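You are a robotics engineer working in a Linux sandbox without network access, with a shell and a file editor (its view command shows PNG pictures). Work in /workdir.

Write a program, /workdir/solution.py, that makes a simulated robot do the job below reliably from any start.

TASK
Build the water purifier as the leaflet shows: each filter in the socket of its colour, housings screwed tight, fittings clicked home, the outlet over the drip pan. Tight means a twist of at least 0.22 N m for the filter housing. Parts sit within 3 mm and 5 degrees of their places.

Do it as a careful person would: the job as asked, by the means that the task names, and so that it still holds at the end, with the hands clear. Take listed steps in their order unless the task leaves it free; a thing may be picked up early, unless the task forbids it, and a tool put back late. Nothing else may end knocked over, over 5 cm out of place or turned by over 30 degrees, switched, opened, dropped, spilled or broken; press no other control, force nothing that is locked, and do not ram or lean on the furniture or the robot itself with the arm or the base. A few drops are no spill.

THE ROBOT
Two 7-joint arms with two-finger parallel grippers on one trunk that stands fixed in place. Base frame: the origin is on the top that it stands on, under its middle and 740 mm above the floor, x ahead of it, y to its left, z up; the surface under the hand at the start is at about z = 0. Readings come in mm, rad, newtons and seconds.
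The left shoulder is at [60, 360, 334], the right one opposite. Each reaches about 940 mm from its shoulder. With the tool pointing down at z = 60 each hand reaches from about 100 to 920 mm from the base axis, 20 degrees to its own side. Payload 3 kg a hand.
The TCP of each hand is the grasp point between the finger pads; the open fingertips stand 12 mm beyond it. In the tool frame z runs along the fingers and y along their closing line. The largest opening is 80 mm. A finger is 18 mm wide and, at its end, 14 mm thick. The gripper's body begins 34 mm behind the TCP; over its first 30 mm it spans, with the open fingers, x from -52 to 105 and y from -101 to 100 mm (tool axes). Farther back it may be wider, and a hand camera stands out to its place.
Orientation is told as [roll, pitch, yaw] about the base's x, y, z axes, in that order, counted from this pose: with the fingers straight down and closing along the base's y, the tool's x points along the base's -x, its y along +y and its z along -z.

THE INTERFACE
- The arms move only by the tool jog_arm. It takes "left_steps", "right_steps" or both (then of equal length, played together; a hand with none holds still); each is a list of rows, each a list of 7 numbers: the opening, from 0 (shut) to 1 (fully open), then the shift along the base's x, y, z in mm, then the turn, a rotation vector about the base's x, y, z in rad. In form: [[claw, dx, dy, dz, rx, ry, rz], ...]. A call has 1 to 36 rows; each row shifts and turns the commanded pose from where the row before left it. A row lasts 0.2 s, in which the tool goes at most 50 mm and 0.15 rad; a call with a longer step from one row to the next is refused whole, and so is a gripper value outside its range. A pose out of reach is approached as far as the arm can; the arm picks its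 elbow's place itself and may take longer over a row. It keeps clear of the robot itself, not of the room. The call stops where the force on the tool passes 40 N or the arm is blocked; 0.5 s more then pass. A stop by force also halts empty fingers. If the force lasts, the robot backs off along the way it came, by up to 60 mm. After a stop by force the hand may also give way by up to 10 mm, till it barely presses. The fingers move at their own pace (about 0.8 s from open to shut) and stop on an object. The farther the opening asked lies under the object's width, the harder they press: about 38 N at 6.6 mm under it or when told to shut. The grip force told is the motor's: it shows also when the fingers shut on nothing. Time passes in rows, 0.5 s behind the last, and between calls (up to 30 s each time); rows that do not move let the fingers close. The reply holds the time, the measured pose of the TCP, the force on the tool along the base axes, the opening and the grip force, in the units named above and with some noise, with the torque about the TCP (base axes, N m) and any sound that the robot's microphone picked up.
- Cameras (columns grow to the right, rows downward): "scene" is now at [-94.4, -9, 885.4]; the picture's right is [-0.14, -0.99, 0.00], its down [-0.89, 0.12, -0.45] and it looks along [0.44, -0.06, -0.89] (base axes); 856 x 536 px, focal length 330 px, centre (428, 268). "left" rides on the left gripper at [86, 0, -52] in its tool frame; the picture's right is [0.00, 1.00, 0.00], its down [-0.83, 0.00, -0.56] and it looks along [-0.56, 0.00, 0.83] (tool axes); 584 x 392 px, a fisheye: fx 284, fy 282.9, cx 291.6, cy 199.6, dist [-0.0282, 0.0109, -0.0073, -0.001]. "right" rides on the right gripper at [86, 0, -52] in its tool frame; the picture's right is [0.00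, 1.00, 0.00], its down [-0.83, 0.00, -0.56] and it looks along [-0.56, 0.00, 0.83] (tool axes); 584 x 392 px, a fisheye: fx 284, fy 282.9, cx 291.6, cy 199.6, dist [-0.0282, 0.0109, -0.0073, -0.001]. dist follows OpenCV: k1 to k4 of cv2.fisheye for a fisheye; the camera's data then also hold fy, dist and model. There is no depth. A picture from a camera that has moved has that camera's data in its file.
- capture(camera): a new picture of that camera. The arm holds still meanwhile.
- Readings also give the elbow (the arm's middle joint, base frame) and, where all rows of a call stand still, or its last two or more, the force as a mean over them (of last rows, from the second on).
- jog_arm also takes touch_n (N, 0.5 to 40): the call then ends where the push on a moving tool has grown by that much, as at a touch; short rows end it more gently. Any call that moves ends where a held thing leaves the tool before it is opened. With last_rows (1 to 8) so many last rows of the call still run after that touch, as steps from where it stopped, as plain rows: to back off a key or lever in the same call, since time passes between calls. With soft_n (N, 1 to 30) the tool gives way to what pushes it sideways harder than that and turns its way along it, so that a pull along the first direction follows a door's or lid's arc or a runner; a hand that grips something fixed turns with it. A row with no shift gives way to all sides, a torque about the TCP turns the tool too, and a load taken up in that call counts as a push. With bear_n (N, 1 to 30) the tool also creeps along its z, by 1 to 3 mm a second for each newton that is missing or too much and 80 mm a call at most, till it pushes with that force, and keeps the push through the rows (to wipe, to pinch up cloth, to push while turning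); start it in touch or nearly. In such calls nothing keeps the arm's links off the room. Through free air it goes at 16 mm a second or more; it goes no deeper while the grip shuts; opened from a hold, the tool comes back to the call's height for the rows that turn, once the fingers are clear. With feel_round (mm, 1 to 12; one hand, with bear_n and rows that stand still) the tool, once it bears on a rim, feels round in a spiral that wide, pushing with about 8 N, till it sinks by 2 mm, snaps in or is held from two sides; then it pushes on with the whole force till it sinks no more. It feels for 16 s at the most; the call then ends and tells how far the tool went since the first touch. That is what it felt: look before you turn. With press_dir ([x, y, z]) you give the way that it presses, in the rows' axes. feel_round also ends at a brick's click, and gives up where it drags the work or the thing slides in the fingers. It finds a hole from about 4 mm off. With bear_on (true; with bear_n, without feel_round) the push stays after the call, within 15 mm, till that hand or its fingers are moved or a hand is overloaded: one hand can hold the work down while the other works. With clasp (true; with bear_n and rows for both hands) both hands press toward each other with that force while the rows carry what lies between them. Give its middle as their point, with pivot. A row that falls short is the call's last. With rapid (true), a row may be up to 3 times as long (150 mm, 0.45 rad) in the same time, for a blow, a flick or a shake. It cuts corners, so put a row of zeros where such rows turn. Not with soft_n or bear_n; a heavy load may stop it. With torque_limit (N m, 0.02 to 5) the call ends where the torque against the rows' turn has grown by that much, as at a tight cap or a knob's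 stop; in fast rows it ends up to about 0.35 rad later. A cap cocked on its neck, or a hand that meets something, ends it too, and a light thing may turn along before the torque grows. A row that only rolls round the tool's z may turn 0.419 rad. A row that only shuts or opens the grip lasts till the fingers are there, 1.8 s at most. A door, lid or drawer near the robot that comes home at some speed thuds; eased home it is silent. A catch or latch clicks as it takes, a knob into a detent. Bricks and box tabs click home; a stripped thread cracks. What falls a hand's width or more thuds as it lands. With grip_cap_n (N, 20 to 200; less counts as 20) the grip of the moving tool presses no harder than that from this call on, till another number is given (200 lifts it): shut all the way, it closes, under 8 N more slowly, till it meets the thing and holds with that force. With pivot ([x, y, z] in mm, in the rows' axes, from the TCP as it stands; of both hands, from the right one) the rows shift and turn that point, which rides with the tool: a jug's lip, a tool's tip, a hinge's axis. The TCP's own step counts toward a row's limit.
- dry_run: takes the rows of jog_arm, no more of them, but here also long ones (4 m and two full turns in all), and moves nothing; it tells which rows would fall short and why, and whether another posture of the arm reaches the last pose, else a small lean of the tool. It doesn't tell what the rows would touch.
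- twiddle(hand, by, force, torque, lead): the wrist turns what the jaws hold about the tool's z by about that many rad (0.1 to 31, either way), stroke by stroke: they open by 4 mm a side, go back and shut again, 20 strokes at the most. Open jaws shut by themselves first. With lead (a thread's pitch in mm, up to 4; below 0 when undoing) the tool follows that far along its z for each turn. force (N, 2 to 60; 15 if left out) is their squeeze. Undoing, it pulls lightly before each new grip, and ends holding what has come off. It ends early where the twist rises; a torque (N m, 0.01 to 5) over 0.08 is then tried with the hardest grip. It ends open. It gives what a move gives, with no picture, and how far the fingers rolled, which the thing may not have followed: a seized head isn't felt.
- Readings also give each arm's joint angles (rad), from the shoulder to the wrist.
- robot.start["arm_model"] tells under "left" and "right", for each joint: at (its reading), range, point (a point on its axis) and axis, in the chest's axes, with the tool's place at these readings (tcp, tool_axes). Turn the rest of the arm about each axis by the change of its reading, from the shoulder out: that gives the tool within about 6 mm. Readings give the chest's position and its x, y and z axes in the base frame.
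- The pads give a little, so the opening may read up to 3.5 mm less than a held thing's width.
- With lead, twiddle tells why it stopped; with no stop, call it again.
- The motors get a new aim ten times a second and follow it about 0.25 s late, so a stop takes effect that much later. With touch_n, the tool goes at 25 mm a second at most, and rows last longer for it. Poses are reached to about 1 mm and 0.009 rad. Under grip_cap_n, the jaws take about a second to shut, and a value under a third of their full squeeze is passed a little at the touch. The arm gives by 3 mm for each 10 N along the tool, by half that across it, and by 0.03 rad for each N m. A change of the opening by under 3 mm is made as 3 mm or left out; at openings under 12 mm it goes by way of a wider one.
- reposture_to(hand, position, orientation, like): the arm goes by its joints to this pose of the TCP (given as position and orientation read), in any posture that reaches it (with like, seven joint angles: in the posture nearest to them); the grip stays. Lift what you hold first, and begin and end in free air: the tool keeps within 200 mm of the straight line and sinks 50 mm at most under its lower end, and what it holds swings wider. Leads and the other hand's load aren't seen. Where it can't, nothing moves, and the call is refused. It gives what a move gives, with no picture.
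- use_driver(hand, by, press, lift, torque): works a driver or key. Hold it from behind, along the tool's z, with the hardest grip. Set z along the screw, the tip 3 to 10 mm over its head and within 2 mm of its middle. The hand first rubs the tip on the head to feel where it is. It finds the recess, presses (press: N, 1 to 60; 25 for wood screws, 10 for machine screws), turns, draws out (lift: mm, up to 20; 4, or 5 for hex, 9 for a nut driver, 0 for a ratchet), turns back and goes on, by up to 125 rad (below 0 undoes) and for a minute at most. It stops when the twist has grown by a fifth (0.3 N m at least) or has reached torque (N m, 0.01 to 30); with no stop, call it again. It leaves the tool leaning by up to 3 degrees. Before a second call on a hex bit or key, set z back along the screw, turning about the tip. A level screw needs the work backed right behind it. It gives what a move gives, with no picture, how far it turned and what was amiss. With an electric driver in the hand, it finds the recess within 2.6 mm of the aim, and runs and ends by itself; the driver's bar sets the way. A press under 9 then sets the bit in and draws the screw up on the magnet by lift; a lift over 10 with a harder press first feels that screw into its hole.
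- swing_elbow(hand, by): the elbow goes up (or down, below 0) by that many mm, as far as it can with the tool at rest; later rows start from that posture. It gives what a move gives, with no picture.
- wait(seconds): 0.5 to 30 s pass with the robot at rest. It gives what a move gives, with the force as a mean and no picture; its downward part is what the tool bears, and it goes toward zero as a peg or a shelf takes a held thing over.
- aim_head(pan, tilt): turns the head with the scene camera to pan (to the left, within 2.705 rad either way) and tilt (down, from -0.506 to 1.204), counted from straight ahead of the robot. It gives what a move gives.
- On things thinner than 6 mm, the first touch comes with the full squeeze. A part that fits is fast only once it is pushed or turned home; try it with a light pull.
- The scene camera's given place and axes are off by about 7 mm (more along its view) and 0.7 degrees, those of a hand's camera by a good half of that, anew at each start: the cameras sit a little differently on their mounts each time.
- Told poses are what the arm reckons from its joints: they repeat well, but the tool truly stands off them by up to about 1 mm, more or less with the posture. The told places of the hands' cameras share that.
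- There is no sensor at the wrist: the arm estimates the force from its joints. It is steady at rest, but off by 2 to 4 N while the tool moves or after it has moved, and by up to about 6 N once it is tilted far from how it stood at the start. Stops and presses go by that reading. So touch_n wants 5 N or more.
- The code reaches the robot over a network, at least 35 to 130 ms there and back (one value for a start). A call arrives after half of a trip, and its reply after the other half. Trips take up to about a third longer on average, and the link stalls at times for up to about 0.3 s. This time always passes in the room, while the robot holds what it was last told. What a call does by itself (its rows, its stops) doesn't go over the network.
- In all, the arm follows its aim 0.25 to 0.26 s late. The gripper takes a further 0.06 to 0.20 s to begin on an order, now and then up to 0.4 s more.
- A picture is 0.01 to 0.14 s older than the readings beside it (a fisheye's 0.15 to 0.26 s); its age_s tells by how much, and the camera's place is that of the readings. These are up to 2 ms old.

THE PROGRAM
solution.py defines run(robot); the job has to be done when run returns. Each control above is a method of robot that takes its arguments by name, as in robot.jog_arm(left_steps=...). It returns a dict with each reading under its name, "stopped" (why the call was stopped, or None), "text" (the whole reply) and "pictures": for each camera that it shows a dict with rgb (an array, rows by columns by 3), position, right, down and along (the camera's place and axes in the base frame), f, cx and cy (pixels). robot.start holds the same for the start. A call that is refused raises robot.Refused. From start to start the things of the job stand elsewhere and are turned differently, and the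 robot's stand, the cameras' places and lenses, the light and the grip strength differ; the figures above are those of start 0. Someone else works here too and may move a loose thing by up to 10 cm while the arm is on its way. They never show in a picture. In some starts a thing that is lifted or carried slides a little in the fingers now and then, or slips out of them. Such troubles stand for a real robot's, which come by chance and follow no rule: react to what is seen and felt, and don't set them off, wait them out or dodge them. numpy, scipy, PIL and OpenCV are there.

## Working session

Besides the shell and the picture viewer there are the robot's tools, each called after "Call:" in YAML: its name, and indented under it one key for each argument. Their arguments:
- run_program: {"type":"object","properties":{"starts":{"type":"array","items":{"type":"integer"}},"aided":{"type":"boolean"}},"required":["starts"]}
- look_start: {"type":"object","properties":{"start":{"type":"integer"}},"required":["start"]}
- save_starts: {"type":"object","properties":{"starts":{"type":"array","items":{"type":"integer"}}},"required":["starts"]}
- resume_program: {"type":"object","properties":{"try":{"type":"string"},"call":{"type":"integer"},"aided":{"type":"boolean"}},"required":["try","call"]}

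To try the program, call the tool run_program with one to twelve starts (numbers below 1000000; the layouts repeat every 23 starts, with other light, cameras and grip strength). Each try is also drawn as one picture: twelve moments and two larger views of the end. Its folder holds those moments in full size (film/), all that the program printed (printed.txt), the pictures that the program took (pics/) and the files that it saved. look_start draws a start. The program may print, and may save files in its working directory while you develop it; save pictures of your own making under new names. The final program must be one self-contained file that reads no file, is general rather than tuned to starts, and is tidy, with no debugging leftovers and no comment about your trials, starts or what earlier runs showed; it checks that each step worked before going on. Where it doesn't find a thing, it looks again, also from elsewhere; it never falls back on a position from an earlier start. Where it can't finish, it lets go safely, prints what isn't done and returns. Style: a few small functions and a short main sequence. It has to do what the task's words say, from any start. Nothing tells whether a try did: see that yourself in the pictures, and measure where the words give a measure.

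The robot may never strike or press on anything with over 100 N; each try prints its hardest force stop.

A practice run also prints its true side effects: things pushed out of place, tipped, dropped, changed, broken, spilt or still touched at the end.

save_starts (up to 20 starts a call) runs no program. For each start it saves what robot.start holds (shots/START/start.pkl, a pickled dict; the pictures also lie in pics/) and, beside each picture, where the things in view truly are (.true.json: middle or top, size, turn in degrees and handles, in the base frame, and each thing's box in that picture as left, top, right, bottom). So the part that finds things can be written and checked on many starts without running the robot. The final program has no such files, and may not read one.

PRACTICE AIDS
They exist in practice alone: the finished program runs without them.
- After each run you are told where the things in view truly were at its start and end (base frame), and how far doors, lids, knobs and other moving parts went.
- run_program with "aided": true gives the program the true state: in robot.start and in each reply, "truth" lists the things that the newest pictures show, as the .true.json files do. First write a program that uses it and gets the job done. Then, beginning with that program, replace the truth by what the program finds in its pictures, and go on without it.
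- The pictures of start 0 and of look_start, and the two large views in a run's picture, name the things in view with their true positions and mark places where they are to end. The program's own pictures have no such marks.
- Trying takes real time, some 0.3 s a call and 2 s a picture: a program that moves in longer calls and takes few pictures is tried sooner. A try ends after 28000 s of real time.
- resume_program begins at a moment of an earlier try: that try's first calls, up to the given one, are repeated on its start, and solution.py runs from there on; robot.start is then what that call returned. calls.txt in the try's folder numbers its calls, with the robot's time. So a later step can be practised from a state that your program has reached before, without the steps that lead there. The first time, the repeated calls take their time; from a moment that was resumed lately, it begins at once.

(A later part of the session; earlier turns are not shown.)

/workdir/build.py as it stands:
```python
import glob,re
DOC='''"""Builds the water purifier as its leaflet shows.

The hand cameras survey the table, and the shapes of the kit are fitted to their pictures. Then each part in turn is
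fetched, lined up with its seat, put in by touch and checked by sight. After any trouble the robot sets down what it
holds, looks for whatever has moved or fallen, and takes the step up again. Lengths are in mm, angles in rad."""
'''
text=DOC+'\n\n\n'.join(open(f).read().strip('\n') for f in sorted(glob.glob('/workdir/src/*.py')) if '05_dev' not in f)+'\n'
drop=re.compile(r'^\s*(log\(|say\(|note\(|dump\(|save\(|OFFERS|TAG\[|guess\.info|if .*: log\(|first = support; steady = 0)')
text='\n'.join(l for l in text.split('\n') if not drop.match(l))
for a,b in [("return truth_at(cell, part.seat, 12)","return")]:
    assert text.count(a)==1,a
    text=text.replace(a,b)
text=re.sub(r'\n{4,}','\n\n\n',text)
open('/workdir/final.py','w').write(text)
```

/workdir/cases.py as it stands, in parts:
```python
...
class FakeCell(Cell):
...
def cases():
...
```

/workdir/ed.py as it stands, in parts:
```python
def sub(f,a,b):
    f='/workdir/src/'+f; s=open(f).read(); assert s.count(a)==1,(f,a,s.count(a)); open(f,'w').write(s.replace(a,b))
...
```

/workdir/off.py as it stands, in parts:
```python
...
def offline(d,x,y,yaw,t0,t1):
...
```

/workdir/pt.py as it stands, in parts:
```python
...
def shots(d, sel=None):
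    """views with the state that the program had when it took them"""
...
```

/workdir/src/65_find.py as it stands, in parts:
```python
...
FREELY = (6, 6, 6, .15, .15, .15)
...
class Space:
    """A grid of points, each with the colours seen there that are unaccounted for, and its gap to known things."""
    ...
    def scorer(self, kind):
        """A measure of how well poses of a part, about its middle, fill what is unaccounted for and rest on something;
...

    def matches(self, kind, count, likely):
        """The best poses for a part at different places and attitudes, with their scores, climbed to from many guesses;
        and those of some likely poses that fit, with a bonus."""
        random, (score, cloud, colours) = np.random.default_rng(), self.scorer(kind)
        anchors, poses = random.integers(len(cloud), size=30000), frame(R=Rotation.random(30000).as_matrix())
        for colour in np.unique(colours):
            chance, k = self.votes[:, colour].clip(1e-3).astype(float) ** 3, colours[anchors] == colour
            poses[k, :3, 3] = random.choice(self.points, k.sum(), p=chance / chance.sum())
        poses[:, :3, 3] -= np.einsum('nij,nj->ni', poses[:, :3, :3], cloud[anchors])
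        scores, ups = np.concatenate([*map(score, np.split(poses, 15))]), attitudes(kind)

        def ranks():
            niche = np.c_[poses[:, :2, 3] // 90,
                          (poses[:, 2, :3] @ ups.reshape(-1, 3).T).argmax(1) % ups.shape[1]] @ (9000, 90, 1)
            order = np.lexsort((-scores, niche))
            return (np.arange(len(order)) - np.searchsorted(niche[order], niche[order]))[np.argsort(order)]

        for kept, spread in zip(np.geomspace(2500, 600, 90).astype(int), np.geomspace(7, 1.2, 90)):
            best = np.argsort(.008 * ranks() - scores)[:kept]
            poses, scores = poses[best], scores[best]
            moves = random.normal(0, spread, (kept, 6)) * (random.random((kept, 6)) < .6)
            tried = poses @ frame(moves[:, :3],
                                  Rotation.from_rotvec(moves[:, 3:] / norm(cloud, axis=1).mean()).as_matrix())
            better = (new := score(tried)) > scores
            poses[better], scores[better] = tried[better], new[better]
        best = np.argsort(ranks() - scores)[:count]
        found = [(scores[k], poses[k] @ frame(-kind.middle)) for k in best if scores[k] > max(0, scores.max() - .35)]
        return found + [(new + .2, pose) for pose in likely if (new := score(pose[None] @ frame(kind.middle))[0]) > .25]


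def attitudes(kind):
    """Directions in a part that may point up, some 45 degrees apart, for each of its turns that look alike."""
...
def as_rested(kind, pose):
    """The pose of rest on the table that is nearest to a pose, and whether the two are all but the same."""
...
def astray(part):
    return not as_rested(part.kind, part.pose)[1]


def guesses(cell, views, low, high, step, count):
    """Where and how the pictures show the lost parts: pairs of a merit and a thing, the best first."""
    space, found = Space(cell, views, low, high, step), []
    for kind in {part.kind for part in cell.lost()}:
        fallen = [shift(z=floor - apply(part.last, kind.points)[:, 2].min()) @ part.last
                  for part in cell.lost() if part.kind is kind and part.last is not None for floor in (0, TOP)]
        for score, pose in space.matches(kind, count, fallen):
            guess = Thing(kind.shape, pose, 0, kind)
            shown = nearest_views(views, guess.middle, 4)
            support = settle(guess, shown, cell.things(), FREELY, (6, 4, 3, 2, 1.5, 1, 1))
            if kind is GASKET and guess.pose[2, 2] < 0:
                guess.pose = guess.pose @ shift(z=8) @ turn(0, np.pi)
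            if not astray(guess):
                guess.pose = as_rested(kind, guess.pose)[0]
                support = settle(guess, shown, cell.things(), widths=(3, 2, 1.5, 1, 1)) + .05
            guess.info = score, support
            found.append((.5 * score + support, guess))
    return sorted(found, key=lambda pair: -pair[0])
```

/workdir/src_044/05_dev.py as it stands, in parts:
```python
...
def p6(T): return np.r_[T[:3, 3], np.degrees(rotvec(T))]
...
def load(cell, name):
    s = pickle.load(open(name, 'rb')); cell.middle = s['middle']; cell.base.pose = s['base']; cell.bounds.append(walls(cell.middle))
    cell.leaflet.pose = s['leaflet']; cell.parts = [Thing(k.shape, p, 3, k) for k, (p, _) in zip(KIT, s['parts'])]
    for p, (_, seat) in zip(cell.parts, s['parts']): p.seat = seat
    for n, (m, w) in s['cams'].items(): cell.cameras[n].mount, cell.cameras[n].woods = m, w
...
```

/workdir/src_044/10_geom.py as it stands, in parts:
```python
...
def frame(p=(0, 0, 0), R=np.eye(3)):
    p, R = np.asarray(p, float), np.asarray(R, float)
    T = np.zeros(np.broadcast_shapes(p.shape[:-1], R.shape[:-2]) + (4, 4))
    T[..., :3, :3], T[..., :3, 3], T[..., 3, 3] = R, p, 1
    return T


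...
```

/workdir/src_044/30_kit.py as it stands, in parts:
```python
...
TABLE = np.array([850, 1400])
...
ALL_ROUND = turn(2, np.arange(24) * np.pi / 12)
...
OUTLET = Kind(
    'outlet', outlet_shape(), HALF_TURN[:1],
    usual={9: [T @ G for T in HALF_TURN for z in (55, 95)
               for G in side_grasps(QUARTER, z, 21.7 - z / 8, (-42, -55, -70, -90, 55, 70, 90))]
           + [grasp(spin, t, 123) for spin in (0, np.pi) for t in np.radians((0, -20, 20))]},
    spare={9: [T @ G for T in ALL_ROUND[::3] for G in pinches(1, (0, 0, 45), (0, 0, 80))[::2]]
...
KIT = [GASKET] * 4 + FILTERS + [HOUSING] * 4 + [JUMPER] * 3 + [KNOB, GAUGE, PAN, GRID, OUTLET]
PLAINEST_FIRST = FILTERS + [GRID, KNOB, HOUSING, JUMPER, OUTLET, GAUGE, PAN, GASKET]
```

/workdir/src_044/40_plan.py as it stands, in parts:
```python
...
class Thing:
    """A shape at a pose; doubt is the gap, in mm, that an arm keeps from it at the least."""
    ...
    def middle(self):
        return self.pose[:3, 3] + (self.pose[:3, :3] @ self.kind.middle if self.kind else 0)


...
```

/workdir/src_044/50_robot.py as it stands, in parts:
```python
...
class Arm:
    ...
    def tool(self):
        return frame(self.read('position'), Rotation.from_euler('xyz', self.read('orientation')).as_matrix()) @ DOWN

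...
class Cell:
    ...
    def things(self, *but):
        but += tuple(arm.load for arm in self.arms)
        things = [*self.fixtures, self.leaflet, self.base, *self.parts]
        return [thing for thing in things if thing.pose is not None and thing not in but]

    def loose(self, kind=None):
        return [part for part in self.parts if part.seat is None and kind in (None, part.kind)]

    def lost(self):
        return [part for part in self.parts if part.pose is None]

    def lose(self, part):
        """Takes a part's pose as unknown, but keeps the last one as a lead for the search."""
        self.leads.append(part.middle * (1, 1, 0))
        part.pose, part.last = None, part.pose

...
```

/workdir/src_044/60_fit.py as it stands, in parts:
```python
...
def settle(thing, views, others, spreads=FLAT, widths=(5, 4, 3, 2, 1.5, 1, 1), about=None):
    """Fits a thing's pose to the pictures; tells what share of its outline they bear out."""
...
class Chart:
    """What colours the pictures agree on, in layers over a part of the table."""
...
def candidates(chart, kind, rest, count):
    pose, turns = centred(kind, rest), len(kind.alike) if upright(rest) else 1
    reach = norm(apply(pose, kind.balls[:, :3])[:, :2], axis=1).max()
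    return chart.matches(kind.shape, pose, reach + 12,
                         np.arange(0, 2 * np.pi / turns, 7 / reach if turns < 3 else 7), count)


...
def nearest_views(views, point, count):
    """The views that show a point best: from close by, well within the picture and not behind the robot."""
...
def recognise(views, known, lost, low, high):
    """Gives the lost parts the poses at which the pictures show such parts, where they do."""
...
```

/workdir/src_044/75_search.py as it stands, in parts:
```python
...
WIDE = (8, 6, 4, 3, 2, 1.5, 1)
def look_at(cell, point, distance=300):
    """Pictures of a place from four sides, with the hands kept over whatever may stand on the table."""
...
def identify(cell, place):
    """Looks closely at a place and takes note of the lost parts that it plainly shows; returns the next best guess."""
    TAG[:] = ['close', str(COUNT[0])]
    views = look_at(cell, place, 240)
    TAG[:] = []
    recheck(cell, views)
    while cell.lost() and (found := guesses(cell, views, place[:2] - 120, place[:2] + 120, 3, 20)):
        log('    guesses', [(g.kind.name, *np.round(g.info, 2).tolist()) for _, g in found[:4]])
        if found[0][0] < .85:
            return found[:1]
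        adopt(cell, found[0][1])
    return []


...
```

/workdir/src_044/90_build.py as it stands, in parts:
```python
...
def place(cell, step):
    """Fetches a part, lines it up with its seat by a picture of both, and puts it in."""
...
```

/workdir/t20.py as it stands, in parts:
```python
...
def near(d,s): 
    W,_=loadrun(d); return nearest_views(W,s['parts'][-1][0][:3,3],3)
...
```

```bash
cd /workdir; python3 - <<'E'
from ed import *
sub('75_search.py','''    views = look_at(cell, place, 240)
''','''    views, low, high = look_at(cell, place, 240), place[:2] - 120, place[:2] + 120
''')
sub('75_search.py','guesses(cell, views, place[:2] - 120, place[:2] + 120, 3, 20)','guesses(cell, views, low, high, 3, 20)')
sub('75_search.py','''        if found[0][0] < .85:
''','''        if found[0][0] < .85:
            recognise(views, cell.things(), cell.lost(), low, high)
''')
E
cat > t98.py <<'E'
from cases import *
import sys,time,dev
from multiprocessing import Pool
C=pickle.load(open('tmp/cases.pkl','rb'))
def job(n):
    d,t,i,ks=C[n]
    V=list(shots(d,ks)); cell=FakeCell(d,V[-1])
    for p,(pose,seat) in zip(cell.parts,pickle.load(open(f'tmp/found{n}.pkl','rb'))[3]): p.pose,p.seat=pose,seat
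    m=cell.parts[i].middle; out=[]
    for kind in PLAINEST_FIRST:
        x=Thing(kind.shape,None,3,kind); recognise(V,cell.things(),[x],m[:2]-120,m[:2]+120)
        if x.pose is not None:
            s=settle(x,nearest_views(V,x.middle,4),cell.things(),widths=(2,1.5,1,1)); out.append('%s %.2f at %s'%(kind.name,s,x.middle.round()))
    return '%d %s %s'%(n,KIT[i].name,out)
with Pool(2) as p:
    for o in p.imap(job,range(len(C))): print(o,flush=True)
E
time python3 t98.py
cat > t99.py <<'E'
from off import *
from multiprocessing import Pool
cell,V=offline('runs/045_start211',328,245,-89.6,1590,2400)
sets={(346,192):[1725,1728,1732,1736],(357,263):[1756,1763,1767,1771],(819,31):[1846,1856,1860,1863],(817,424):[1882,1887,1892,1897,1901],
 (356,113):[1919,1922,1926,1935],(330,190):[1979,1984,1992,1999],(331,191):[2046,2048,2053,2060],(330,209):[2079,2087,2091,2095],(309,299):[2114,2117,2121,2125],(309,373):[2139,2142,2153,2166],(275,137):[2248,2250,2254,2258],(326,166):[2345,2349,2355,2360]}
def job(k):
    m=np.array([*k,0.]); W=[V[t] for t in sets[k]]; out=[]
    for kind in PLAINEST_FIRST:
        x=Thing(kind.shape,None,3,kind); recognise(W,cell.things(),[x],m[:2]-120,m[:2]+120)
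        if x.pose is not None: out.append('%s at %s'%(kind.name,x.middle.round()))
    return k,out
with Pool(2) as p:
    for o in p.imap(job,list(sets)): print(o)
E
time python3 t99.py
```

```text
0 housing []
1 gasket []
2 sediment filter []
3 jumper []
4 outlet []
5 knob []
6 outlet []
7 housing ['gauge 0.54 at [ 470. -228.   13.]']
8 drip grid ['housing 0.92 at [286. 281.  28.]', 'gauge 0.53 at [242. 282.  13.]', 'drip pan 0.55 at [300. 291.   9.]']
9 membrane filter []
10 gasket ['drip grid 0.77 at [357. 234.  10.]', 'knob 0.52 at [341. 231.  10.]']
11 knob []
12 drip pan []
13 gauge []
14 mineral filter []
15 gasket ['drip pan 0.82 at [98. -3.  9.]']
16 housing []
17 carbon filter ['housing 0.78 at [ 183. -376.   28.]', 'drip pan 0.93 at [ 260. -242.    9.]']
18 gasket []
19 gauge ['gauge 0.59 at [ 69. -57.  13.]']
20 jumper []
21 jumper []
22 gauge []
23 jumper ['drip grid 0.88 at [523. 282.  10.]', 'knob 0.58 at [523. 303.  10.]']
24 outlet ['drip grid 0.90 at [523. 282.  10.]', 'knob 0.62 at [506. 294.  10.]']
25 drip pan []
26 jumper []
27 knob []
28 gasket []
29 gasket []
30 jumper []
31 jumper []
32 jumper []
33 jumper []
base [329.08 245.66   0.07  -0.    -0.05 -89.24] [array([ 0.74,  0.15, -2.89,  0.  , -0.05,  0.  ]), array([-0.23,  2.36, 12.23, -0.21, -0.01, -0.44])] [0.96 0.95 0.96 0.96 1.   0.99 0.97 0.96 0.95 0.99 0.91 0.98 0.91 0.68]
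leaflet [0.73 0.73 0.26 0.73 0.36 0.73]
((346, 192), [])
((357, 263), [])
((819, 31), [])
((817, 424), [])
((356, 113), [])
((330, 190), [])
((331, 191), [])
((330, 209), [])
((309, 299), [])
((309, 373), [])
((275, 137), [])
((326, 166), [])
real	1m33.906s
user	3m0.451s
sys	0m2.722s

real	0m32.539s
user	0m56.749s
sys	0m0.514s
```

```bash
cd /workdir; cp src_044/75_search.py src/75_search.py; python3 - <<'E'
from ed import *
sub('65_find.py','''    def matches(self, kind, count, likely):
        """The best poses for a part at different places and attitudes, with their scores, climbed to from many guesses;
        and those of some likely poses that fit, with a bonus."""
''','''    def matches(self, kind, count, likely, possible):
        """The best poses for a part at different places and attitudes, with their scores, climbed to from many guesses;
        and those of the given poses that fit, the likely ones with a bonus."""
''')
sub('65_find.py','''        return found + [(new + .2, pose) for pose in likely if (new := score(pose[None] @ frame(kind.middle))[0]) > .25]
''','''        for given, least, bonus in ((likely, .25, .2), (possible, 0, 0)):
            found += [(new + bonus, pose) for pose in given
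                      if (new := score(pose[None] @ frame(kind.middle))[0]) > least]
        return found
''')
sub('65_find.py','''    space, found = Space(cell, views, low, high, step), []
''','''    space, chart, found = Space(cell, views, low, high, step), Chart(views, cell.things(), low, high), []
''')
sub('65_find.py','''        for score, pose in space.matches(kind, count, fallen):
''','''        resting = [pose for rest in kind.rests for _, pose in candidates(chart, kind, rest, 3)]
        for score, pose in space.matches(kind, count, fallen, resting):
''')
E
cat > t100.py <<'E'
from off import *
import time
cell,V=offline('runs/045_start211',328,245,-89.6,1590,2300)
P=np.load('P211.npy'); W=[V[t] for t in (1646,1657,1667,1671)]
place=np.array([390.5,-108.7,0]); low,high=place[:2]-120,place[:2]+120
def show(W,low,high,step):
    t0=time.time(); sp=Space(cell,W,low,high,step); sc=sp.scorer(OUTLET)[0]; t1=time.time(); ch=Chart(W,cell.things(),low,high)
    L=[(s,p) for rest in OUTLET.rests for s,p in candidates(ch,OUTLET,rest,3)]; print('space %.1f chart %.1f s'%(t1-t0,time.time()-t1))
    for s,p in L:
        g=Thing(OUTLET.shape,p,0,OUTLET); shown=nearest_views(W,g.middle,4); a=settle(g,shown,cell.things(),FREELY,(6,4,3,2,1.5,1,1)); ast=astray(g); b=0
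        if not ast: g.pose=as_rested(OUTLET,g.pose)[0]; b=settle(g,shown,cell.things(),widths=(3,2,1.5,1,1))+.05
        print('  chart %.2f space %.2f free %.2f astray %d flat %.2f'%(s,sc(p[None]@frame(OUTLET.middle))[0],a,ast,b),p6(inv(P)@p).round(),p6(inv(P)@g.pose).round())
show(W,low,high,3)
S=[V[t] for t in V if 1620<t<1640 or 1680<t<1702]; show(S,np.array([50,-410.]),np.array([710,250.]),5)
S=S+[V[t] for t in V if 1780<t<1820]; show(S,cell.middle[:2]-TABLE/2,cell.middle[:2]+TABLE/2,5)
E
time python3 t100.py
```

```text
base [329.08 245.66   0.07  -0.    -0.05 -89.24] [array([ 0.74,  0.15, -2.89,  0.  , -0.05,  0.  ]), array([-0.23,  2.36, 12.23, -0.21, -0.01, -0.44])] [0.96 0.95 0.96 0.96 1.   0.99 0.97 0.96 0.95 0.99 0.91 0.98 0.91 0.68]
leaflet [0.73 0.73 0.26 0.73 0.36 0.73]
space 0.6 chart 0.5 s
  chart 0.67 space -0.14 free 0.34 astray 0 flat 0.39 [  -1.   -2.   -0.   -0.    0. -125.] [   0.   -0.   -0.   -0.    0. -132.]
  chart 0.66 space -0.06 free 0.36 astray 0 flat 0.40 [ -1.  -4.  -0.   0.  -0. 114.] [  0.  -0.  -0.   0.  -0. 120.]
  chart 0.65 space 0.23 free 0.60 astray 0 flat 0.63 [-2.  1. -0.  0.  0. -4.] [ 0. -0. -0. -0. -0. -0.]
  chart 0.46 space -0.18 free 0.20 astray 1 flat 0.00 [-8.  5. 21. 94. 28. 25.] [-4.  6. 11. 94. 23. 29.]
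  chart 0.46 space -0.25 free 0.19 astray 0 flat 0.22 [-8.  2. 21. 86. 53. 47.] [-9.  4. 21. 87. 52. 46.]
  chart 0.46 space -0.29 free 0.13 astray 0 flat 0.16 [-0. 16. 21. 97. -1. -1.] [ 3. 15. 21. 97. -3. -3.]
  chart 0.47 space -0.29 free 0.19 astray 0 flat 0.22 [-14.  -1.  21. -71.  79. -70.] [-10.   1.  21. -69.  82. -72.]
  chart 0.46 space -0.23 free 0.16 astray 1 flat 0.00 [   2.   12.   21.   -6. -132.  117.] [   1.    7.   13.    3. -131.  113.]
  chart 0.45 space -0.37 free 0.23 astray 1 flat 0.00 [ 11.  -4.  21. -83. -60.  53.] [  7.  -2.   8. -72. -50.  66.]
space 1.5 chart 1.9 s
  chart 0.64 space -0.10 free 0.36 astray 0 flat 0.42 [  2.  -1.  -0.   0.  -0. 139.] [  0.  -0.  -0.   0.  -0. 146.]
  chart 0.63 space -0.16 free 0.37 astray 0 flat 0.41 [   1.   -2.   -0.   -0.    0. -125.] [   0.   -0.   -0.   -0.    0. -128.]
  chart 0.62 space -0.05 free 0.38 astray 0 flat 0.46 [-1. -2. -0.  0.  0. 44.] [ 0. -1. -0.  0.  0. 27.]
  chart 0.47 space -0.20 free 0.20 astray 0 flat 0.21 [ 12.   2.  21.  81. -63. -56.] [  4.   3.  21.  82. -62. -55.]
  chart 0.43 space -0.28 free 0.23 astray 1 flat 0.00 [-7.  8. 21. 94. 28. 25.] [-5.  4. 11. 93. 30. 36.]
  chart 0.42 space -0.22 free 0.26 astray 1 flat 0.00 [  9.  -6.  21.  69. -83. -73.] [  6.  -1.   8.  55. -76. -74.]
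  chart 0.43 space -0.35 free 0.22 astray 0 flat 0.28 [ -6. -15.  21. -96.  14. -13.] [ -0. -19.  21. -97.  10.  -9.]
  chart 0.43 space -0.37 free 0.26 astray 0 flat 0.22 [-14.  -1.  21. -76.  72. -63.] [ -7.   1.  21. -75.  74. -65.]
  chart 0.42 space -0.43 free 0.23 astray 1 flat 0.00 [  8.   1.  21. -74. -75.  66.] [  8.   0.  13. -69. -79.  63.]
space 5.8 chart 5.4 s
  chart 0.65 space -0.10 free 0.36 astray 0 flat 0.42 [  1.  -0.  -0.   0.  -0. 139.] [  0.  -0.  -0.   0.  -0. 146.]
  chart 0.65 space -0.09 free 0.38 astray 0 flat 0.41 [   0.   -2.   -0.   -0.    0. -125.] [   0.   -0.   -0.   -0.    0. -128.]
  chart 0.63 space 0.01 free 0.38 astray 0 flat 0.46 [-1. -1. -0.  0.  0. 44.] [ 0. -1. -0.  0.  0. 27.]
  chart 0.46 space -0.20 free 0.20 astray 0 flat 0.21 [ 11.   2.  21.  81. -63. -56.] [  4.   2.  21.  82. -62. -55.]
  chart 0.43 space -0.31 free 0.23 astray 1 flat 0.00 [-8.  9. 21. 94. 28. 25.] [-5.  4. 11. 93. 30. 36.]
  chart 0.41 space -0.32 free 0.23 astray 0 flat 0.22 [-11.   4.  21.  84.  57.  50.] [-9.  3. 21. 84. 57. 50.]
  chart 0.43 space -0.38 free 0.22 astray 0 flat 0.27 [ -3. -14.  21. -96.  14. -13.] [  0. -18.  21. -97.  12. -10.]
  chart 0.42 space -0.49 free 0.18 astray 0 flat 0.20 [-11. -12.  21. -91.  39. -35.] [ -9.  -5.  21. -89.  45. -40.]
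  chart 0.42 space -0.40 free 0.22 astray 0 flat 0.21 [-14.   5.  21. -59.  94. -83.] [ -8.   3.  21. -58.  95. -84.]
real	0m36.580s
user	0m40.107s
sys	0m0.471s
```

```bash
cd /workdir; cp src_044/65_find.py src/65_find.py; python3 - <<'E'
from ed import *
sub('65_find.py','''    def matches(self, kind, count, likely):
        """The best poses for a part at different places and attitudes, with their scores, climbed to from many guesses;
        and those of some likely poses that fit, with a bonus."""
''','''    def matches(self, kind, count, seeds, likely):
        """The best poses for a part at different places and attitudes, with their scores, climbed to from many guesses
        and from the seeds in all their turns; and those of some likely poses that fit, with a bonus."""
''')
sub('65_find.py','''        scores, ups = np.concatenate([*map(score, np.split(poses, 15))]), attitudes(kind)
''','''        poses = np.concatenate([poses, *(seed @ ALL_ROUND @ frame(kind.middle) for seed in seeds)])
        scores, ups = np.concatenate([*map(score, np.array_split(poses, 15))]), attitudes(kind)
''')
sub('65_find.py','''    space, found = Space(cell, views, low, high, step), []
''','''    space, chart, found = Space(cell, views, low, high, step), Chart(views, cell.things(), low, high), []
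''')
sub('65_find.py','''        for score, pose in space.matches(kind, count, fallen):
''','''        resting = [pose for rest in kind.rests for _, pose in candidates(chart, kind, rest, 3)]
        for score, pose in space.matches(kind, count, resting, fallen):
''')
E
cat > t101.py <<'E'
from off import *
import time,dev
from multiprocessing import Pool
cell,V=offline('runs/045_start211',328,245,-89.6,1590,2300)
P=np.load('P211.npy'); W=[V[t] for t in (1646,1657,1667,1671)]
place=np.array([390.5,-108.7,0])
S=[V[t] for t in V if 1620<t<1640 or 1680<t<1702]; S2=S+[V[t] for t in V if 1780<t<1820]
J={'close':(W,place[:2]-120,place[:2]+120,3,20),'wide':(S,np.array([50,-410.]),np.array([710,250.]),5,30),'all':(S2,cell.middle[:2]-TABLE/2,cell.middle[:2]+TABLE/2,5,30)}
keep=dev.candidates
def job(a):
    name,old=a; dev.candidates=(lambda *a:[]) if old else keep
    f=dev.guesses(cell,*J[name]); near=[k for k,(m,q) in enumerate(f) if norm((q.middle-place)[:2])<70]
    return name,old,'%.2f%s'%(f[0][0],'T' if norm(f[0][1].pose-P)<4 else 'n' if near[:1]==[0] else '-')
R={}
with Pool(2) as p:
    for name,old,o in p.imap(job,[(n,old) for n,c in (('close',12),('wide',6),('all',4)) for old in (1,0) for _ in range(c)]): R.setdefault((name,'old' if old else 'new'),[]).append(o)
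for k,v in R.items(): print(k,*v)
E
time python3 t101.py
```

```text
base [329.08 245.66   0.07  -0.    -0.05 -89.24] [array([ 0.74,  0.15, -2.89,  0.  , -0.05,  0.  ]), array([-0.23,  2.36, 12.23, -0.21, -0.01, -0.44])] [0.96 0.95 0.96 0.96 1.   0.99 0.97 0.96 0.95 0.99 0.91 0.98 0.91 0.68]
leaflet [0.73 0.73 0.26 0.73 0.36 0.73]
('close', 'old') 0.77T 0.58n 0.59n 0.81T 0.84T 0.52n 0.53n 0.82T 0.80T 0.50n 0.49n 0.82T
('close', 'new') 0.52n 0.54n 0.83T 0.84T 0.82T 0.83T 0.83T 0.83T 0.83T 0.81T 0.53n 0.83T
('wide', 'old') 0.52- 0.82T 0.96T 0.49- 0.45- 0.46-
('wide', 'new') 1.03T 1.04T 1.01T 1.03T 1.03T 1.02T
('all', 'old') 0.51- 0.47- 0.52- 0.96T
('all', 'new') 1.03T 1.05T 1.06T 1.06T
real	4m8.459s
user	8m0.695s
sys	0m2.231s
```

```bash
cd /workdir; time python3 t96.py
```

```text
0 housing: 0.46 [0.33 0.3 ] astray 1 off 16.9 tilt 88 || 0.51 [0.32 0.35] astray 1 off 1.9 tilt 48
1 gasket: 1.32 [0.7  0.97] astray 1 off 0.0 tilt 0 || 1.32 [0.7  0.97] astray 1 off 0.0 tilt 0
2 sediment filter: 0.42 [0.28 0.28] astray 1 off 30.8 tilt 82 || 0.45 [0.14 0.38] astray 1 off 112.2 tilt 148
3 jumper: 0.55 [0.34 0.38] astray 1 off 1.4 tilt 5 || 0.55 [0.31 0.4 ] astray 1 off 5.9 tilt 11
4 outlet: 0.53 [0.48 0.29] astray 1 off 102.1 tilt 83 || 0.55 [0.44 0.33] astray 1 off 104.6 tilt 156
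5 knob: 1.32 [0.83 0.91] astray 1 off 0.2 tilt 2 || 1.33 [0.83 0.91] astray 1 off 0.3 tilt 2
6 outlet: 0.72 [0.46 0.49] astray 1 off 46.9 tilt 11 || 0.78 [0.46 0.55] astray 1 off 49.9 tilt 2
7 housing: 1.11 [0.58 0.82] astray 0 off 0.0 tilt 0 || 1.12 [0.6  0.82] astray 0 off 0.0 tilt 0
8 drip grid: 1.19 [0.75 0.82] astray 1 off 0.2 tilt 0 || 1.15 [0.71 0.79] astray 1 off 8.9 tilt 0
9 membrane filter: 1.25 [0.73 0.88] astray 1 off 0.7 tilt 0 || 1.31 [0.76 0.94] astray 1 off 0.4 tilt 0
10 gasket: 1.30 [0.63 0.98] astray 1 off 0.0 tilt 0 || 1.29 [0.63 0.98] astray 1 off 0.1 tilt 0
11 knob: 1.34 [0.8  0.94] astray 1 off 3.1 tilt 3 || 1.36 [0.81 0.95] astray 1 off 2.2 tilt 1
12 drip pan: 1.22 [0.69 0.87] astray 0 off 0.0 tilt 0 || 1.22 [0.7  0.87] astray 0 off 0.0 tilt 0
13 gauge: 0.68 [0.65 0.35] astray 1 off 23.8 tilt 92 || 0.72 [0.61 0.41] astray 0 off 37.0 tilt 76
14 mineral filter: 1.14 [0.34 0.97] astray 0 off 0.9 tilt 15 || 1.13 [0.34 0.97] astray 0 off 1.0 tilt 15
15 gasket: 1.28 [0.54 1.01] astray 0 off 0.0 tilt 0 || 1.26 [0.49 1.01] astray 0 off 0.0 tilt 0
16 housing: 1.10 [0.58 0.81] astray 0 off 0.1 tilt 0 || 1.10 [0.57 0.81] astray 0 off 0.1 tilt 0
17 carbon filter: 0.95 [0.43 0.73] astray 0 off 0.1 tilt 0 || 0.95 [0.43 0.73] astray 0 off 0.1 tilt 0
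18 gasket: 1.28 [0.65 0.96] astray 1 off 0.0 tilt 0 || 1.29 [0.65 0.96] astray 1 off 0.0 tilt 0
19 gauge: 1.31 [0.74 0.94] astray 1 off 11.1 tilt 4 || 1.31 [0.72 0.95] astray 1 off 10.5 tilt 3
20 jumper: 1.15 [0.66 0.81] astray 1 off 0.8 tilt 4 || 1.13 [0.66 0.8 ] astray 1 off 2.0 tilt 5
21 jumper: 0.68 [0.52 0.42] astray 1 off 9.1 tilt 142 || 0.70 [0.53 0.43] astray 1 off 10.8 tilt 165
22 gauge: 0.82 [0.55 0.55] astray 1 off 129.3 tilt 16 || 0.84 [0.55 0.57] astray 1 off 134.9 tilt 2
23 jumper: 1.26 [0.58 0.97] astray 0 off 0.0 tilt 0 || 1.27 [0.6  0.97] astray 0 off 0.0 tilt 0
24 outlet: 1.01 [0.5  0.75] astray 1 off 2.8 tilt 13 || 0.94 [0.5  0.69] astray 1 off 2.8 tilt 0
25 drip pan: 1.00 [0.65 0.67] astray 1 off 0.0 tilt 0 || 0.86 [0.55 0.58] astray 1 off 222.3 tilt 68
26 jumper: 0.86 [0.49 0.62] astray 1 off 7.4 tilt 91 || 0.86 [0.49 0.61] astray 1 off 7.4 tilt 91
27 knob: 1.40 [0.83 0.98] astray 1 off 0.7 tilt 6 || 1.40 [0.84 0.98] astray 1 off 0.6 tilt 4
28 gasket: 1.22 [0.62 0.92] astray 1 off 0.0 tilt 0 || 1.22 [0.6  0.92] astray 1 off 0.0 tilt 0
29 gasket: 1.23 [0.66 0.9 ] astray 1 off 0.0 tilt 0 || 1.23 [0.66 0.9 ] astray 1 off 0.0 tilt 0
30 jumper: 0.91 [0.47 0.67] astray 1 off 0.7 tilt 4 || 0.70 [0.48 0.46] astray 1 off 5.0 tilt 37
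31 jumper: 1.21 [0.52 0.95] astray 1 off 0.0 tilt 0 || 1.20 [0.49 0.95] astray 1 off 0.0 tilt 0
32 jumper: 1.32 [0.69 0.97] astray 0 off 0.1 tilt 0 || 1.32 [0.69 0.97] astray 0 off 0.1 tilt 0
33 jumper: 0.80 [0.49 0.56] astray 1 off 9.1 tilt 169 || 0.80 [0.52 0.54] astray 1 off 7.9 tilt 158
real	3m11.650s
user	6m12.907s
sys	0m1.524s
```

```bash
cd /workdir; ls runs | tr '\n' ' ' | tail -c 1100; echo; grep -h "  sight" runs/043_start3/log.txt | head -5; cat runs/043_start3/log.txt | head -40 | cut -c1-200
```

```text
5 024_start0 024_start2 024_start5 025_start27 025_start29 025_start34 025_start39 025_start43 025_start5 026_start27 026_start29 026_start34 026_start39 026_start43 026_start5 027_start27 027_start29 027_start34 027_start43 028_start27 028_start29 028_start34 028_start43 029_start27 029_start29 029_start32 029_start34 029_start43 029_start45 030_start27 030_start29 030_start34 030_start43 031_start27 031_start29 031_start34 031_start43 032_start27 033_start27 034_start29 034_start34 034_start43 034_start45 034_start47 034_start49 035_start29 035_start34 035_start45 035_start47 035_start54 035_start59 036_start69 036_start71 036_start76 036_start79 036_start81 036_start83 037_start83 038_start84 038_start86 038_start87 038_start88 038_start90 038_start92 039_start84 040_start90 041_start83 042_start101 042_start107 042_start108 042_start113 042_start96 042_start97 043_start1 043_start10 043_start2 043_start3 043_start5 043_start7 044_start200 044_start201 044_start202 044_start203 044_start204 044_start205 045_start206 045_start207 045_start208 045_start209 045_start210 045_start211 
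  sight gasket [0.69] [-0.24 -0.1   0.02] err [ 0.9 -0.7  0.1]
  sight gasket [0.86] [-0.02  0.02  0.05] err [ 0.1 -0.6  0.1]
  sight gasket [0.8] [ 1.15  0.8  -0.01] err [0.6 0.5 0.2]
  sight gasket [0.93] [-0.63  0.63  0.07] err [ 0.4 -0.9  0.1]
  sight gasket [0.91] [-0.3  -0.03  0.07] err [ 0.1 -0.9  0.1]
refused 0 [ 0.02 -0.2  -0.02  1.99 -0.01  1.35  0.01] [ 0.  -0.9  0.   2.1  0.   1.3  0. ]
refused 0 [ 0.12 -0.12  0.3   2.1   0.19  1.36  0.61] [ 0.  -0.9  0.   2.1  0.   1.3  0. ]
refused 1 [ 0.63 -0.1  -0.04  1.74 -0.1   1.41 -0.05] [ 0.  -0.9  0.   2.1  0.   1.3  0. ]
base [ 335.63 -150.56    0.02   -0.01   -0.03  -89.98] [array([ -4.43,  -1.81, -10.21,  -0.04,  -0.18,   0.17]), array([-3.16,  1.86,  7.17, -0.26,  0.25, -0.03])] [1.   1.   1.   1.   1.   1.   0.99 
leaflet [0.73 0.29 0.8  0.73 0.45 0.36]
sockets [[0.7400000095367432, 0.0, 0.0, 0.0], [0.0, 0.9900000095367432, 0.0, 0.0], [0.0, 0.0, 1.0, 0.0], [0.0, 0.0, 0.20999999344348907, 1.0]]
STEP gasket 1 t81
  plan gasket direct 1.2 best 1.2
  take gasket right t81 grasp 0 w 4.8 lean 0 hover 90 open 19.8
  sight gasket [0.69] [-0.24 -0.1   0.02] err [ 0.9 -0.7  0.1]
    gap 4.6 19.3 [-0.07 -0.2   0.56  0.    0.01  0.17]
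    lifted 4.6 19.9
    held 0.78 0.00 0.78 [0.34 0.38 1.65] [-0.87 -1.29  1.44]  fit err [ 1.   1.1 -1.3] pick err [ 0.3  0.1 -0.2]
    whole 0.79 n34 z148 [-0.26  0.12] true [-0.6  0.6] -0.0
    close 0.76 [-0.26  0.21  0.38]
    OFFSET 2.7
    slip t129 [ 0.58  0.01  2.35  0.06 -0.15 -0.08] F [-1.1 -0.1  0.2] M [-0.03 -0.15  0.25] gap 4.6 None []
    slip t130 [ 0.4  -0.31  0.3   0.17 -0.26 -0.08] F [-1.4 -1.   3.7] M [ 0.04 -0.05  0.31] gap 4.9 None []
    base 0.90 [0.26 0.35 0.35] true [-0.6  0.6] -0.0
    sits 0.70 [-4.39 -0.19  1.17 -0.34  0.05 -0.  ]
    hangs 0.93 [ -0.48  -0.48  14.23  15.61  12.68 -45.24]
refused 1 [ 0.24 -0.39  0.14  2.29 -0.05  0.93  0.03] [ 0.  -0.9  0.   2.1  0.   1.3  0. ]
refused 1 [ 0.23 -0.37  0.35  2.11 -0.06  1.1   0.62] [ 0.  -0.9  0.   2.1  0.   1.3  0. ]
refused 0 [ 0.62 -0.41 -0.04  2.7  -0.02  0.85 -2.55] [ 0.  -0.9  0.   2.1  0.   1.3  0. ]
    refind base 0.94 [ 0.33  0.25 -0.08 -0.01 -0.02  0.08]
     true [-0.9  0.9] -0.1
    sits 0.52 [-0.49  0.18  2.98 -0.37 -0.62  0.  ]
    hangs 0.91 [ -0.46  -0.62  15.07  14.92  14.15 -46.27]
    free [32.59  0.51 35.56] [-0.8  0.4  1. ] None
    free [32.82 -0.32 28.16] [0.1 0.4 1.2] None
    base 0.87 [-0.41  0.53  0.07] true [-0.9  0.9] -0.1
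    sits 0.75 [-0.74  0.53 -0.12  0.43  0.23 -0.  ]
    hangs 0.43 [  0.35  -0.03   8.22  -1.19  -5.72 135.24]
    truth gasket [-0.77 -0.67  4.16] yaw 147.0 tilt 0 [40.0, 48.0]
STEP gasket 2 t188
  plan gasket direct 1.2 best 1.2
  take gasket right t188 grasp 8 w 4.8 lean 0 hover 90 open 19.8
refused 1 [ 0.33 -0.34  0.07  2.23 -0.04  0.94  0.59] [ 0.  -0.9  0.   2.1  0.   1.3  0. ]
  sight gasket [0.86] [-0.02  0.02  0.05] err [ 0.1 -0.6  0.1]
    gap 4.6 20.1 [ 0.38 -0.09 -0.31 -0.02  0.14  0.24]
```

```bash
cd /workdir; cat src/05_dev.py | sed -n 1,39p | cut -c1-170; cat > t102.py <<'E'
from cases import *
from multiprocessing import Pool
def job(d):
    out=[]; n=0
    for v in shots(d,lambda r:r['name']!='scene' and not r['loads'] and not r['tag'] and r['base'] is not None):
        cell=FakeCell(d,v)
        for part in cell.loose():
            if part.pose is None or norm((part.middle-v.tool[:3,3]))>170: continue
            if norm((part.middle-v.tool[:3,3])[:2])>70: continue
            F=[]
            for w in (WIDE,(3,2,1.5,1,1)):
                g=Thing(part.shape,part.pose,0,part.kind); F.append((settle(g,[v],cell.things(part),widths=w),g))
            n+=1
            if F[1][0]-.02>F[0][0] and F[1][0]>.3:
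                T=[np.array(t['centre']) for t in v.truth or [] if norm((np.array(t['centre'])-part.middle)[:2])<25]
                out.append('%s t%d %s wide %.2f narrow %.2f apart %s err %s'%(d[5:],v.t,part.kind.name,F[0][0],F[1][0],p6(inv(F[0][1].pose)@F[1][1].pose)[[0,1,2,5]].round(1),
                   [round(norm((g.middle-T[0])[:2]),1) for _,g in F] if T else None))
    return n,out
D=sorted(glob.glob('runs/04[23]_start*')); N=0
with Pool(2) as p:
    for n,o in p.imap(job,D): N+=n; print('\n'.join(o),flush=True) if o else 0
print(N)
E
time python3 t102.py
```

```text
import pickle
COUNT = [0]; TAG = []
import os
def log(*a, **k): print(*a, **k, flush=True, **({'file': open('log.txt', 'a')} if '/runs/' in os.getcwd() else {}))
def dump(cell, name, reply, balls):
    COUNT[0] += 1
    pickle.dump(dict(name=name, reply=reply, balls=balls, reading=cell.reading, tag=TAG[:], base=cell.base.pose, parts=[(p.pose, p.seat) for p in cell.parts],
        loads={a.side: (cell.parts.index(a.load), a.held, a.hold) for a in cell.arms if a.load}, cams={n: (c.mount, c.woods) for n, c in cell.cameras.items()}), open(f'p{
OFFERS = []
def p6(T): return np.r_[T[:3, 3], np.degrees(rotvec(T))]
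def save(cell, name='state.pkl'):
    pickle.dump(dict(middle=cell.middle, base=cell.base.pose, leaflet=cell.leaflet.pose, parts=[(p.pose, p.seat) for p in cell.parts],
                     cams={n: (c.mount, c.woods) for n, c in cell.cameras.items()}), open(name, 'wb'))
def load(cell, name):
    s = pickle.load(open(name, 'rb')); cell.middle = s['middle']; cell.base.pose = s['base']; cell.bounds.append(walls(cell.middle))
    cell.leaflet.pose = s['leaflet']; cell.parts = [Thing(k.shape, p, 3, k) for k, (p, _) in zip(KIT, s['parts'])]
    for p, (_, seat) in zip(cell.parts, s['parts']): p.seat = seat
    for n, (m, w) in s['cams'].items(): cell.cameras[n].mount, cell.cameras[n].woods = m, w
TRUTH = []
def off(cell, part):
    """estimate minus truth, where the truth is told"""
    T = [t for t in TRUTH if norm(t['centre'] - part.middle) < 30]
    return 'err ' + str((part.middle - min(T, key=lambda t: norm(t['centre'] - part.middle))['centre']).round(1)) if T else ''
_dump = dump
def dump(cell, name, reply, balls):
    _dump(cell, name, reply, balls); TRUTH[:] = reply.get('truth') or []
def say(arm, tag, ref=None):
    r = arm.cell.reading; lines = [l for l in r['text'].split('\n') if not l.startswith(('left', 'right', 'time', 'chest', 'head ', 'stopped'))]
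    log('   ', tag, 't%.0f' % r['time'], p6(inv(ref) @ arm.tool @ arm.held) if ref is not None else '', 'F', arm.read('force'), 'M', arm.read('moment'), 'gap', arm.read('
def truth_at(cell, seat, reach=25):
    for t in TRUTH:
        c = apply(inv(cell.base.pose @ seat), np.array([t['centre']], float))[0]
        if norm(c[:2]) < reach and 'base' not in t['name']: log('    truth', t['name'], c, 'yaw', t['yaw'], 'tilt', t['tilt'], t['foot_top_z'])
def note(cell, name, arguments):
    r = cell.reading; lines = [l for l in r['text'].split('\n') if l.startswith('heard')]
    if lines or r['stopped'] and 'as much as was asked' not in r['stopped']: log('    *', name, 't%.0f' % r['time'], (r['stopped'] or '')[:150], lines)
def base_off(cell, near):
    T = [t for t in TRUTH if 'base' in t['name']]
    return 'true ' + str((np.array(T[0]['centre'][:2]) - cell.base.pose[:2, 3]).round(1)) + ' %.1f' % ((T[0]['yaw'] - np.degrees(rotvec(cell.base.pose)[2]) + 90) % 180 - 
042_start101 t347 carbon filter wide 0.80 narrow 0.83 apart [-0.1 -0.1  0.  -0. ] err [np.float64(0.4), np.float64(0.4)]
042_start107 t569 sediment filter wide 0.80 narrow 0.86 apart [-0.1 -0.   0.  -0. ] err [np.float64(0.8), np.float64(0.8)]
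042_start108 t558 housing wide 0.62 narrow 0.67 apart [-1.9  0.   0.   0. ] err [np.float64(1.6), np.float64(1.4)]
042_start108 t845 housing wide 0.36 narrow 0.43 apart [ 2.5 -0.   1.9  0. ] err [np.float64(5.5), np.float64(4.3)]
042_start113 t780 mineral filter wide 0.66 narrow 0.70 apart [ 0. -0.  0.  0.] err [np.float64(0.7), np.float64(0.7)]
042_start113 t825 housing wide 0.62 narrow 0.68 apart [ 1.9  0.   0.  -0. ] err [np.float64(1.9), np.float64(1.7)]
042_start96 t461 sediment filter wide 0.74 narrow 0.80 apart [-0.  -0.1  0.   0. ] err [np.float64(1.3), np.float64(1.2)]
042_start97 t511 sediment filter wide 0.56 narrow 0.69 apart [-0.  0.  0.  0.] err [np.float64(0.6), np.float64(0.5)]
042_start97 t596 membrane filter wide 0.83 narrow 0.87 apart [0.1 0.  0.  0. ] err [np.float64(0.9), np.float64(0.9)]
042_start97 t826 housing wide 0.63 narrow 0.69 apart [ 3.2  0.  -0.4 -0. ] err [np.float64(1.1), np.float64(1.6)]
278
real	0m43.260s
user	1m12.029s
sys	0m1.993s
```

```bash
cd /workdir; python3 build.py; python3 cmp.py | tail -15; diff final_044.py final.py; awk 'length>120' final.py | wc -l; python3 -c "import final" && cp final.py solution.py && cp final.py final_046.py && cp -r src src_046; md5sum solution.py
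```

```text
UNDEFINED balls top
UNDEFINED x top
UNDEFINED y top
UNDEFINED G top
UNDEFINED name top
UNDEFINED colour top
UNDEFINED t top
UNDEFINED low top
UNDEFINED T top
UNDEFINED z top
UNDEFINED spin top
UNDEFINED axis top
unused globals ['run', '_']
unused local slip_on {'slack'}
unused attrs set()
1142,1144c1142,1144
<     def matches(self, kind, count, likely):
<         """The best poses for a part at different places and attitudes, with their scores, climbed to from many guesses;
<         and those of some likely poses that fit, with a bonus."""
---
>     def matches(self, kind, count, seeds, likely):
>         """The best poses for a part at different places and attitudes, with their scores, climbed to from many guesses
>         and from the seeds in all their turns; and those of some likely poses that fit, with a bonus."""
1151c1151,1152
<         scores, ups = np.concatenate([*map(score, np.split(poses, 15))]), attitudes(kind)
---
>         poses = np.concatenate([poses, *(seed @ ALL_ROUND @ frame(kind.middle) for seed in seeds)])
>         scores, ups = np.concatenate([*map(score, np.array_split(poses, 15))]), attitudes(kind)
1197c1198
<     space, found = Space(cell, views, low, high, step), []
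---
>     space, chart, found = Space(cell, views, low, high, step), Chart(views, cell.things(), low, high), []
1201c1202,1203
<         for score, pose in space.matches(kind, count, fallen):
---
>         resting = [pose for rest in kind.rests for _, pose in candidates(chart, kind, rest, 3)]
>         for score, pose in space.matches(kind, count, resting, fallen):
1657,1663c1659,1670
<     before, reverse = part.pose, frame(part.middle) @ HALF_TURN[1] @ frame(-part.middle)
<     poses = [before] if upright(before) or astray(part) else [before, reverse @ before]
<     guesses = [Thing(part.shape, pose, 0, part.kind) for pose in poses]
<     support = [settle(guess, [view], cell.things(part), widths=WIDE) - .08 * k for k, guess in enumerate(guesses)]
<     if max(support) > .4:
<         part.pose = guesses[np.argmax(support)].pose
<     if max(support) <= (.2 if astray(part) else .4) or norm(part.pose[:3, 3] - before[:3, 3]) > 8:
---
>     def fitted(pose, widths=WIDE, handicap=0.):
>         guess = Thing(part.shape, pose, 0, part.kind)
>         return settle(guess, [view], cell.things(part), widths=widths) - handicap, guess.pose
> 
>     before = part.pose
>     fits = [fitted(before), fitted(before, (3, 2, 1.5, 1, 1), .02)]
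>     if not (upright(before) or astray(part)):
>         fits.append(fitted(frame(part.middle) @ HALF_TURN[1] @ frame(-part.middle) @ before, handicap=.08))
>     support, pose = max(fits, key=lambda pair: pair[0])
>     if support > .4:
>         part.pose = pose
>     if support <= (.2 if astray(part) else .4) or norm(part.pose[:3, 3] - before[:3, 3]) > 8:
0
e7e54ff85e05f2ede1cf4e544e05f66e  solution.py
```

```bash
cd /workdir; cat > t103.py <<'E'
from off import *
cell,V=offline('runs/045_start211',328,245,-89.6,1590,1700)
cell.parts[0].seat=None; cell.lose(cell.parts[0])
W=[V[t] for t in (1646,1657,1667,1671)]
for views,c in (([],(380,-82)),(W[:1],(380,-82)),(W,(380,-330)),(W,(1200,900))):
    c=np.array(c,float); f=guesses(cell,views,c-120,c+120,3,20); print(len(views),c,len(f),[round(m,2) for m,_ in f[:2]])
E
python3 t103.py
```

```text
base [329.08 245.66   0.07  -0.    -0.05 -89.24] [array([ 0.74,  0.15, -2.89,  0.  , -0.05,  0.  ]), array([-0.23,  2.36, 12.23, -0.21, -0.01, -0.44])] [0.96 0.95 0.96 0.96 1.   0.99 0.97 0.96 0.95 0.99 0.91 0.98 0.91 0.68]
leaflet [0.73 0.73 0.26 0.73 0.36 0.73]
0 [380. -82.] 0 []
1 [380. -82.] 31 [np.float64(0.83), np.float64(0.79)]
4 [ 380. -330.] 0 []
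4 [1200.  900.] 0 []
```

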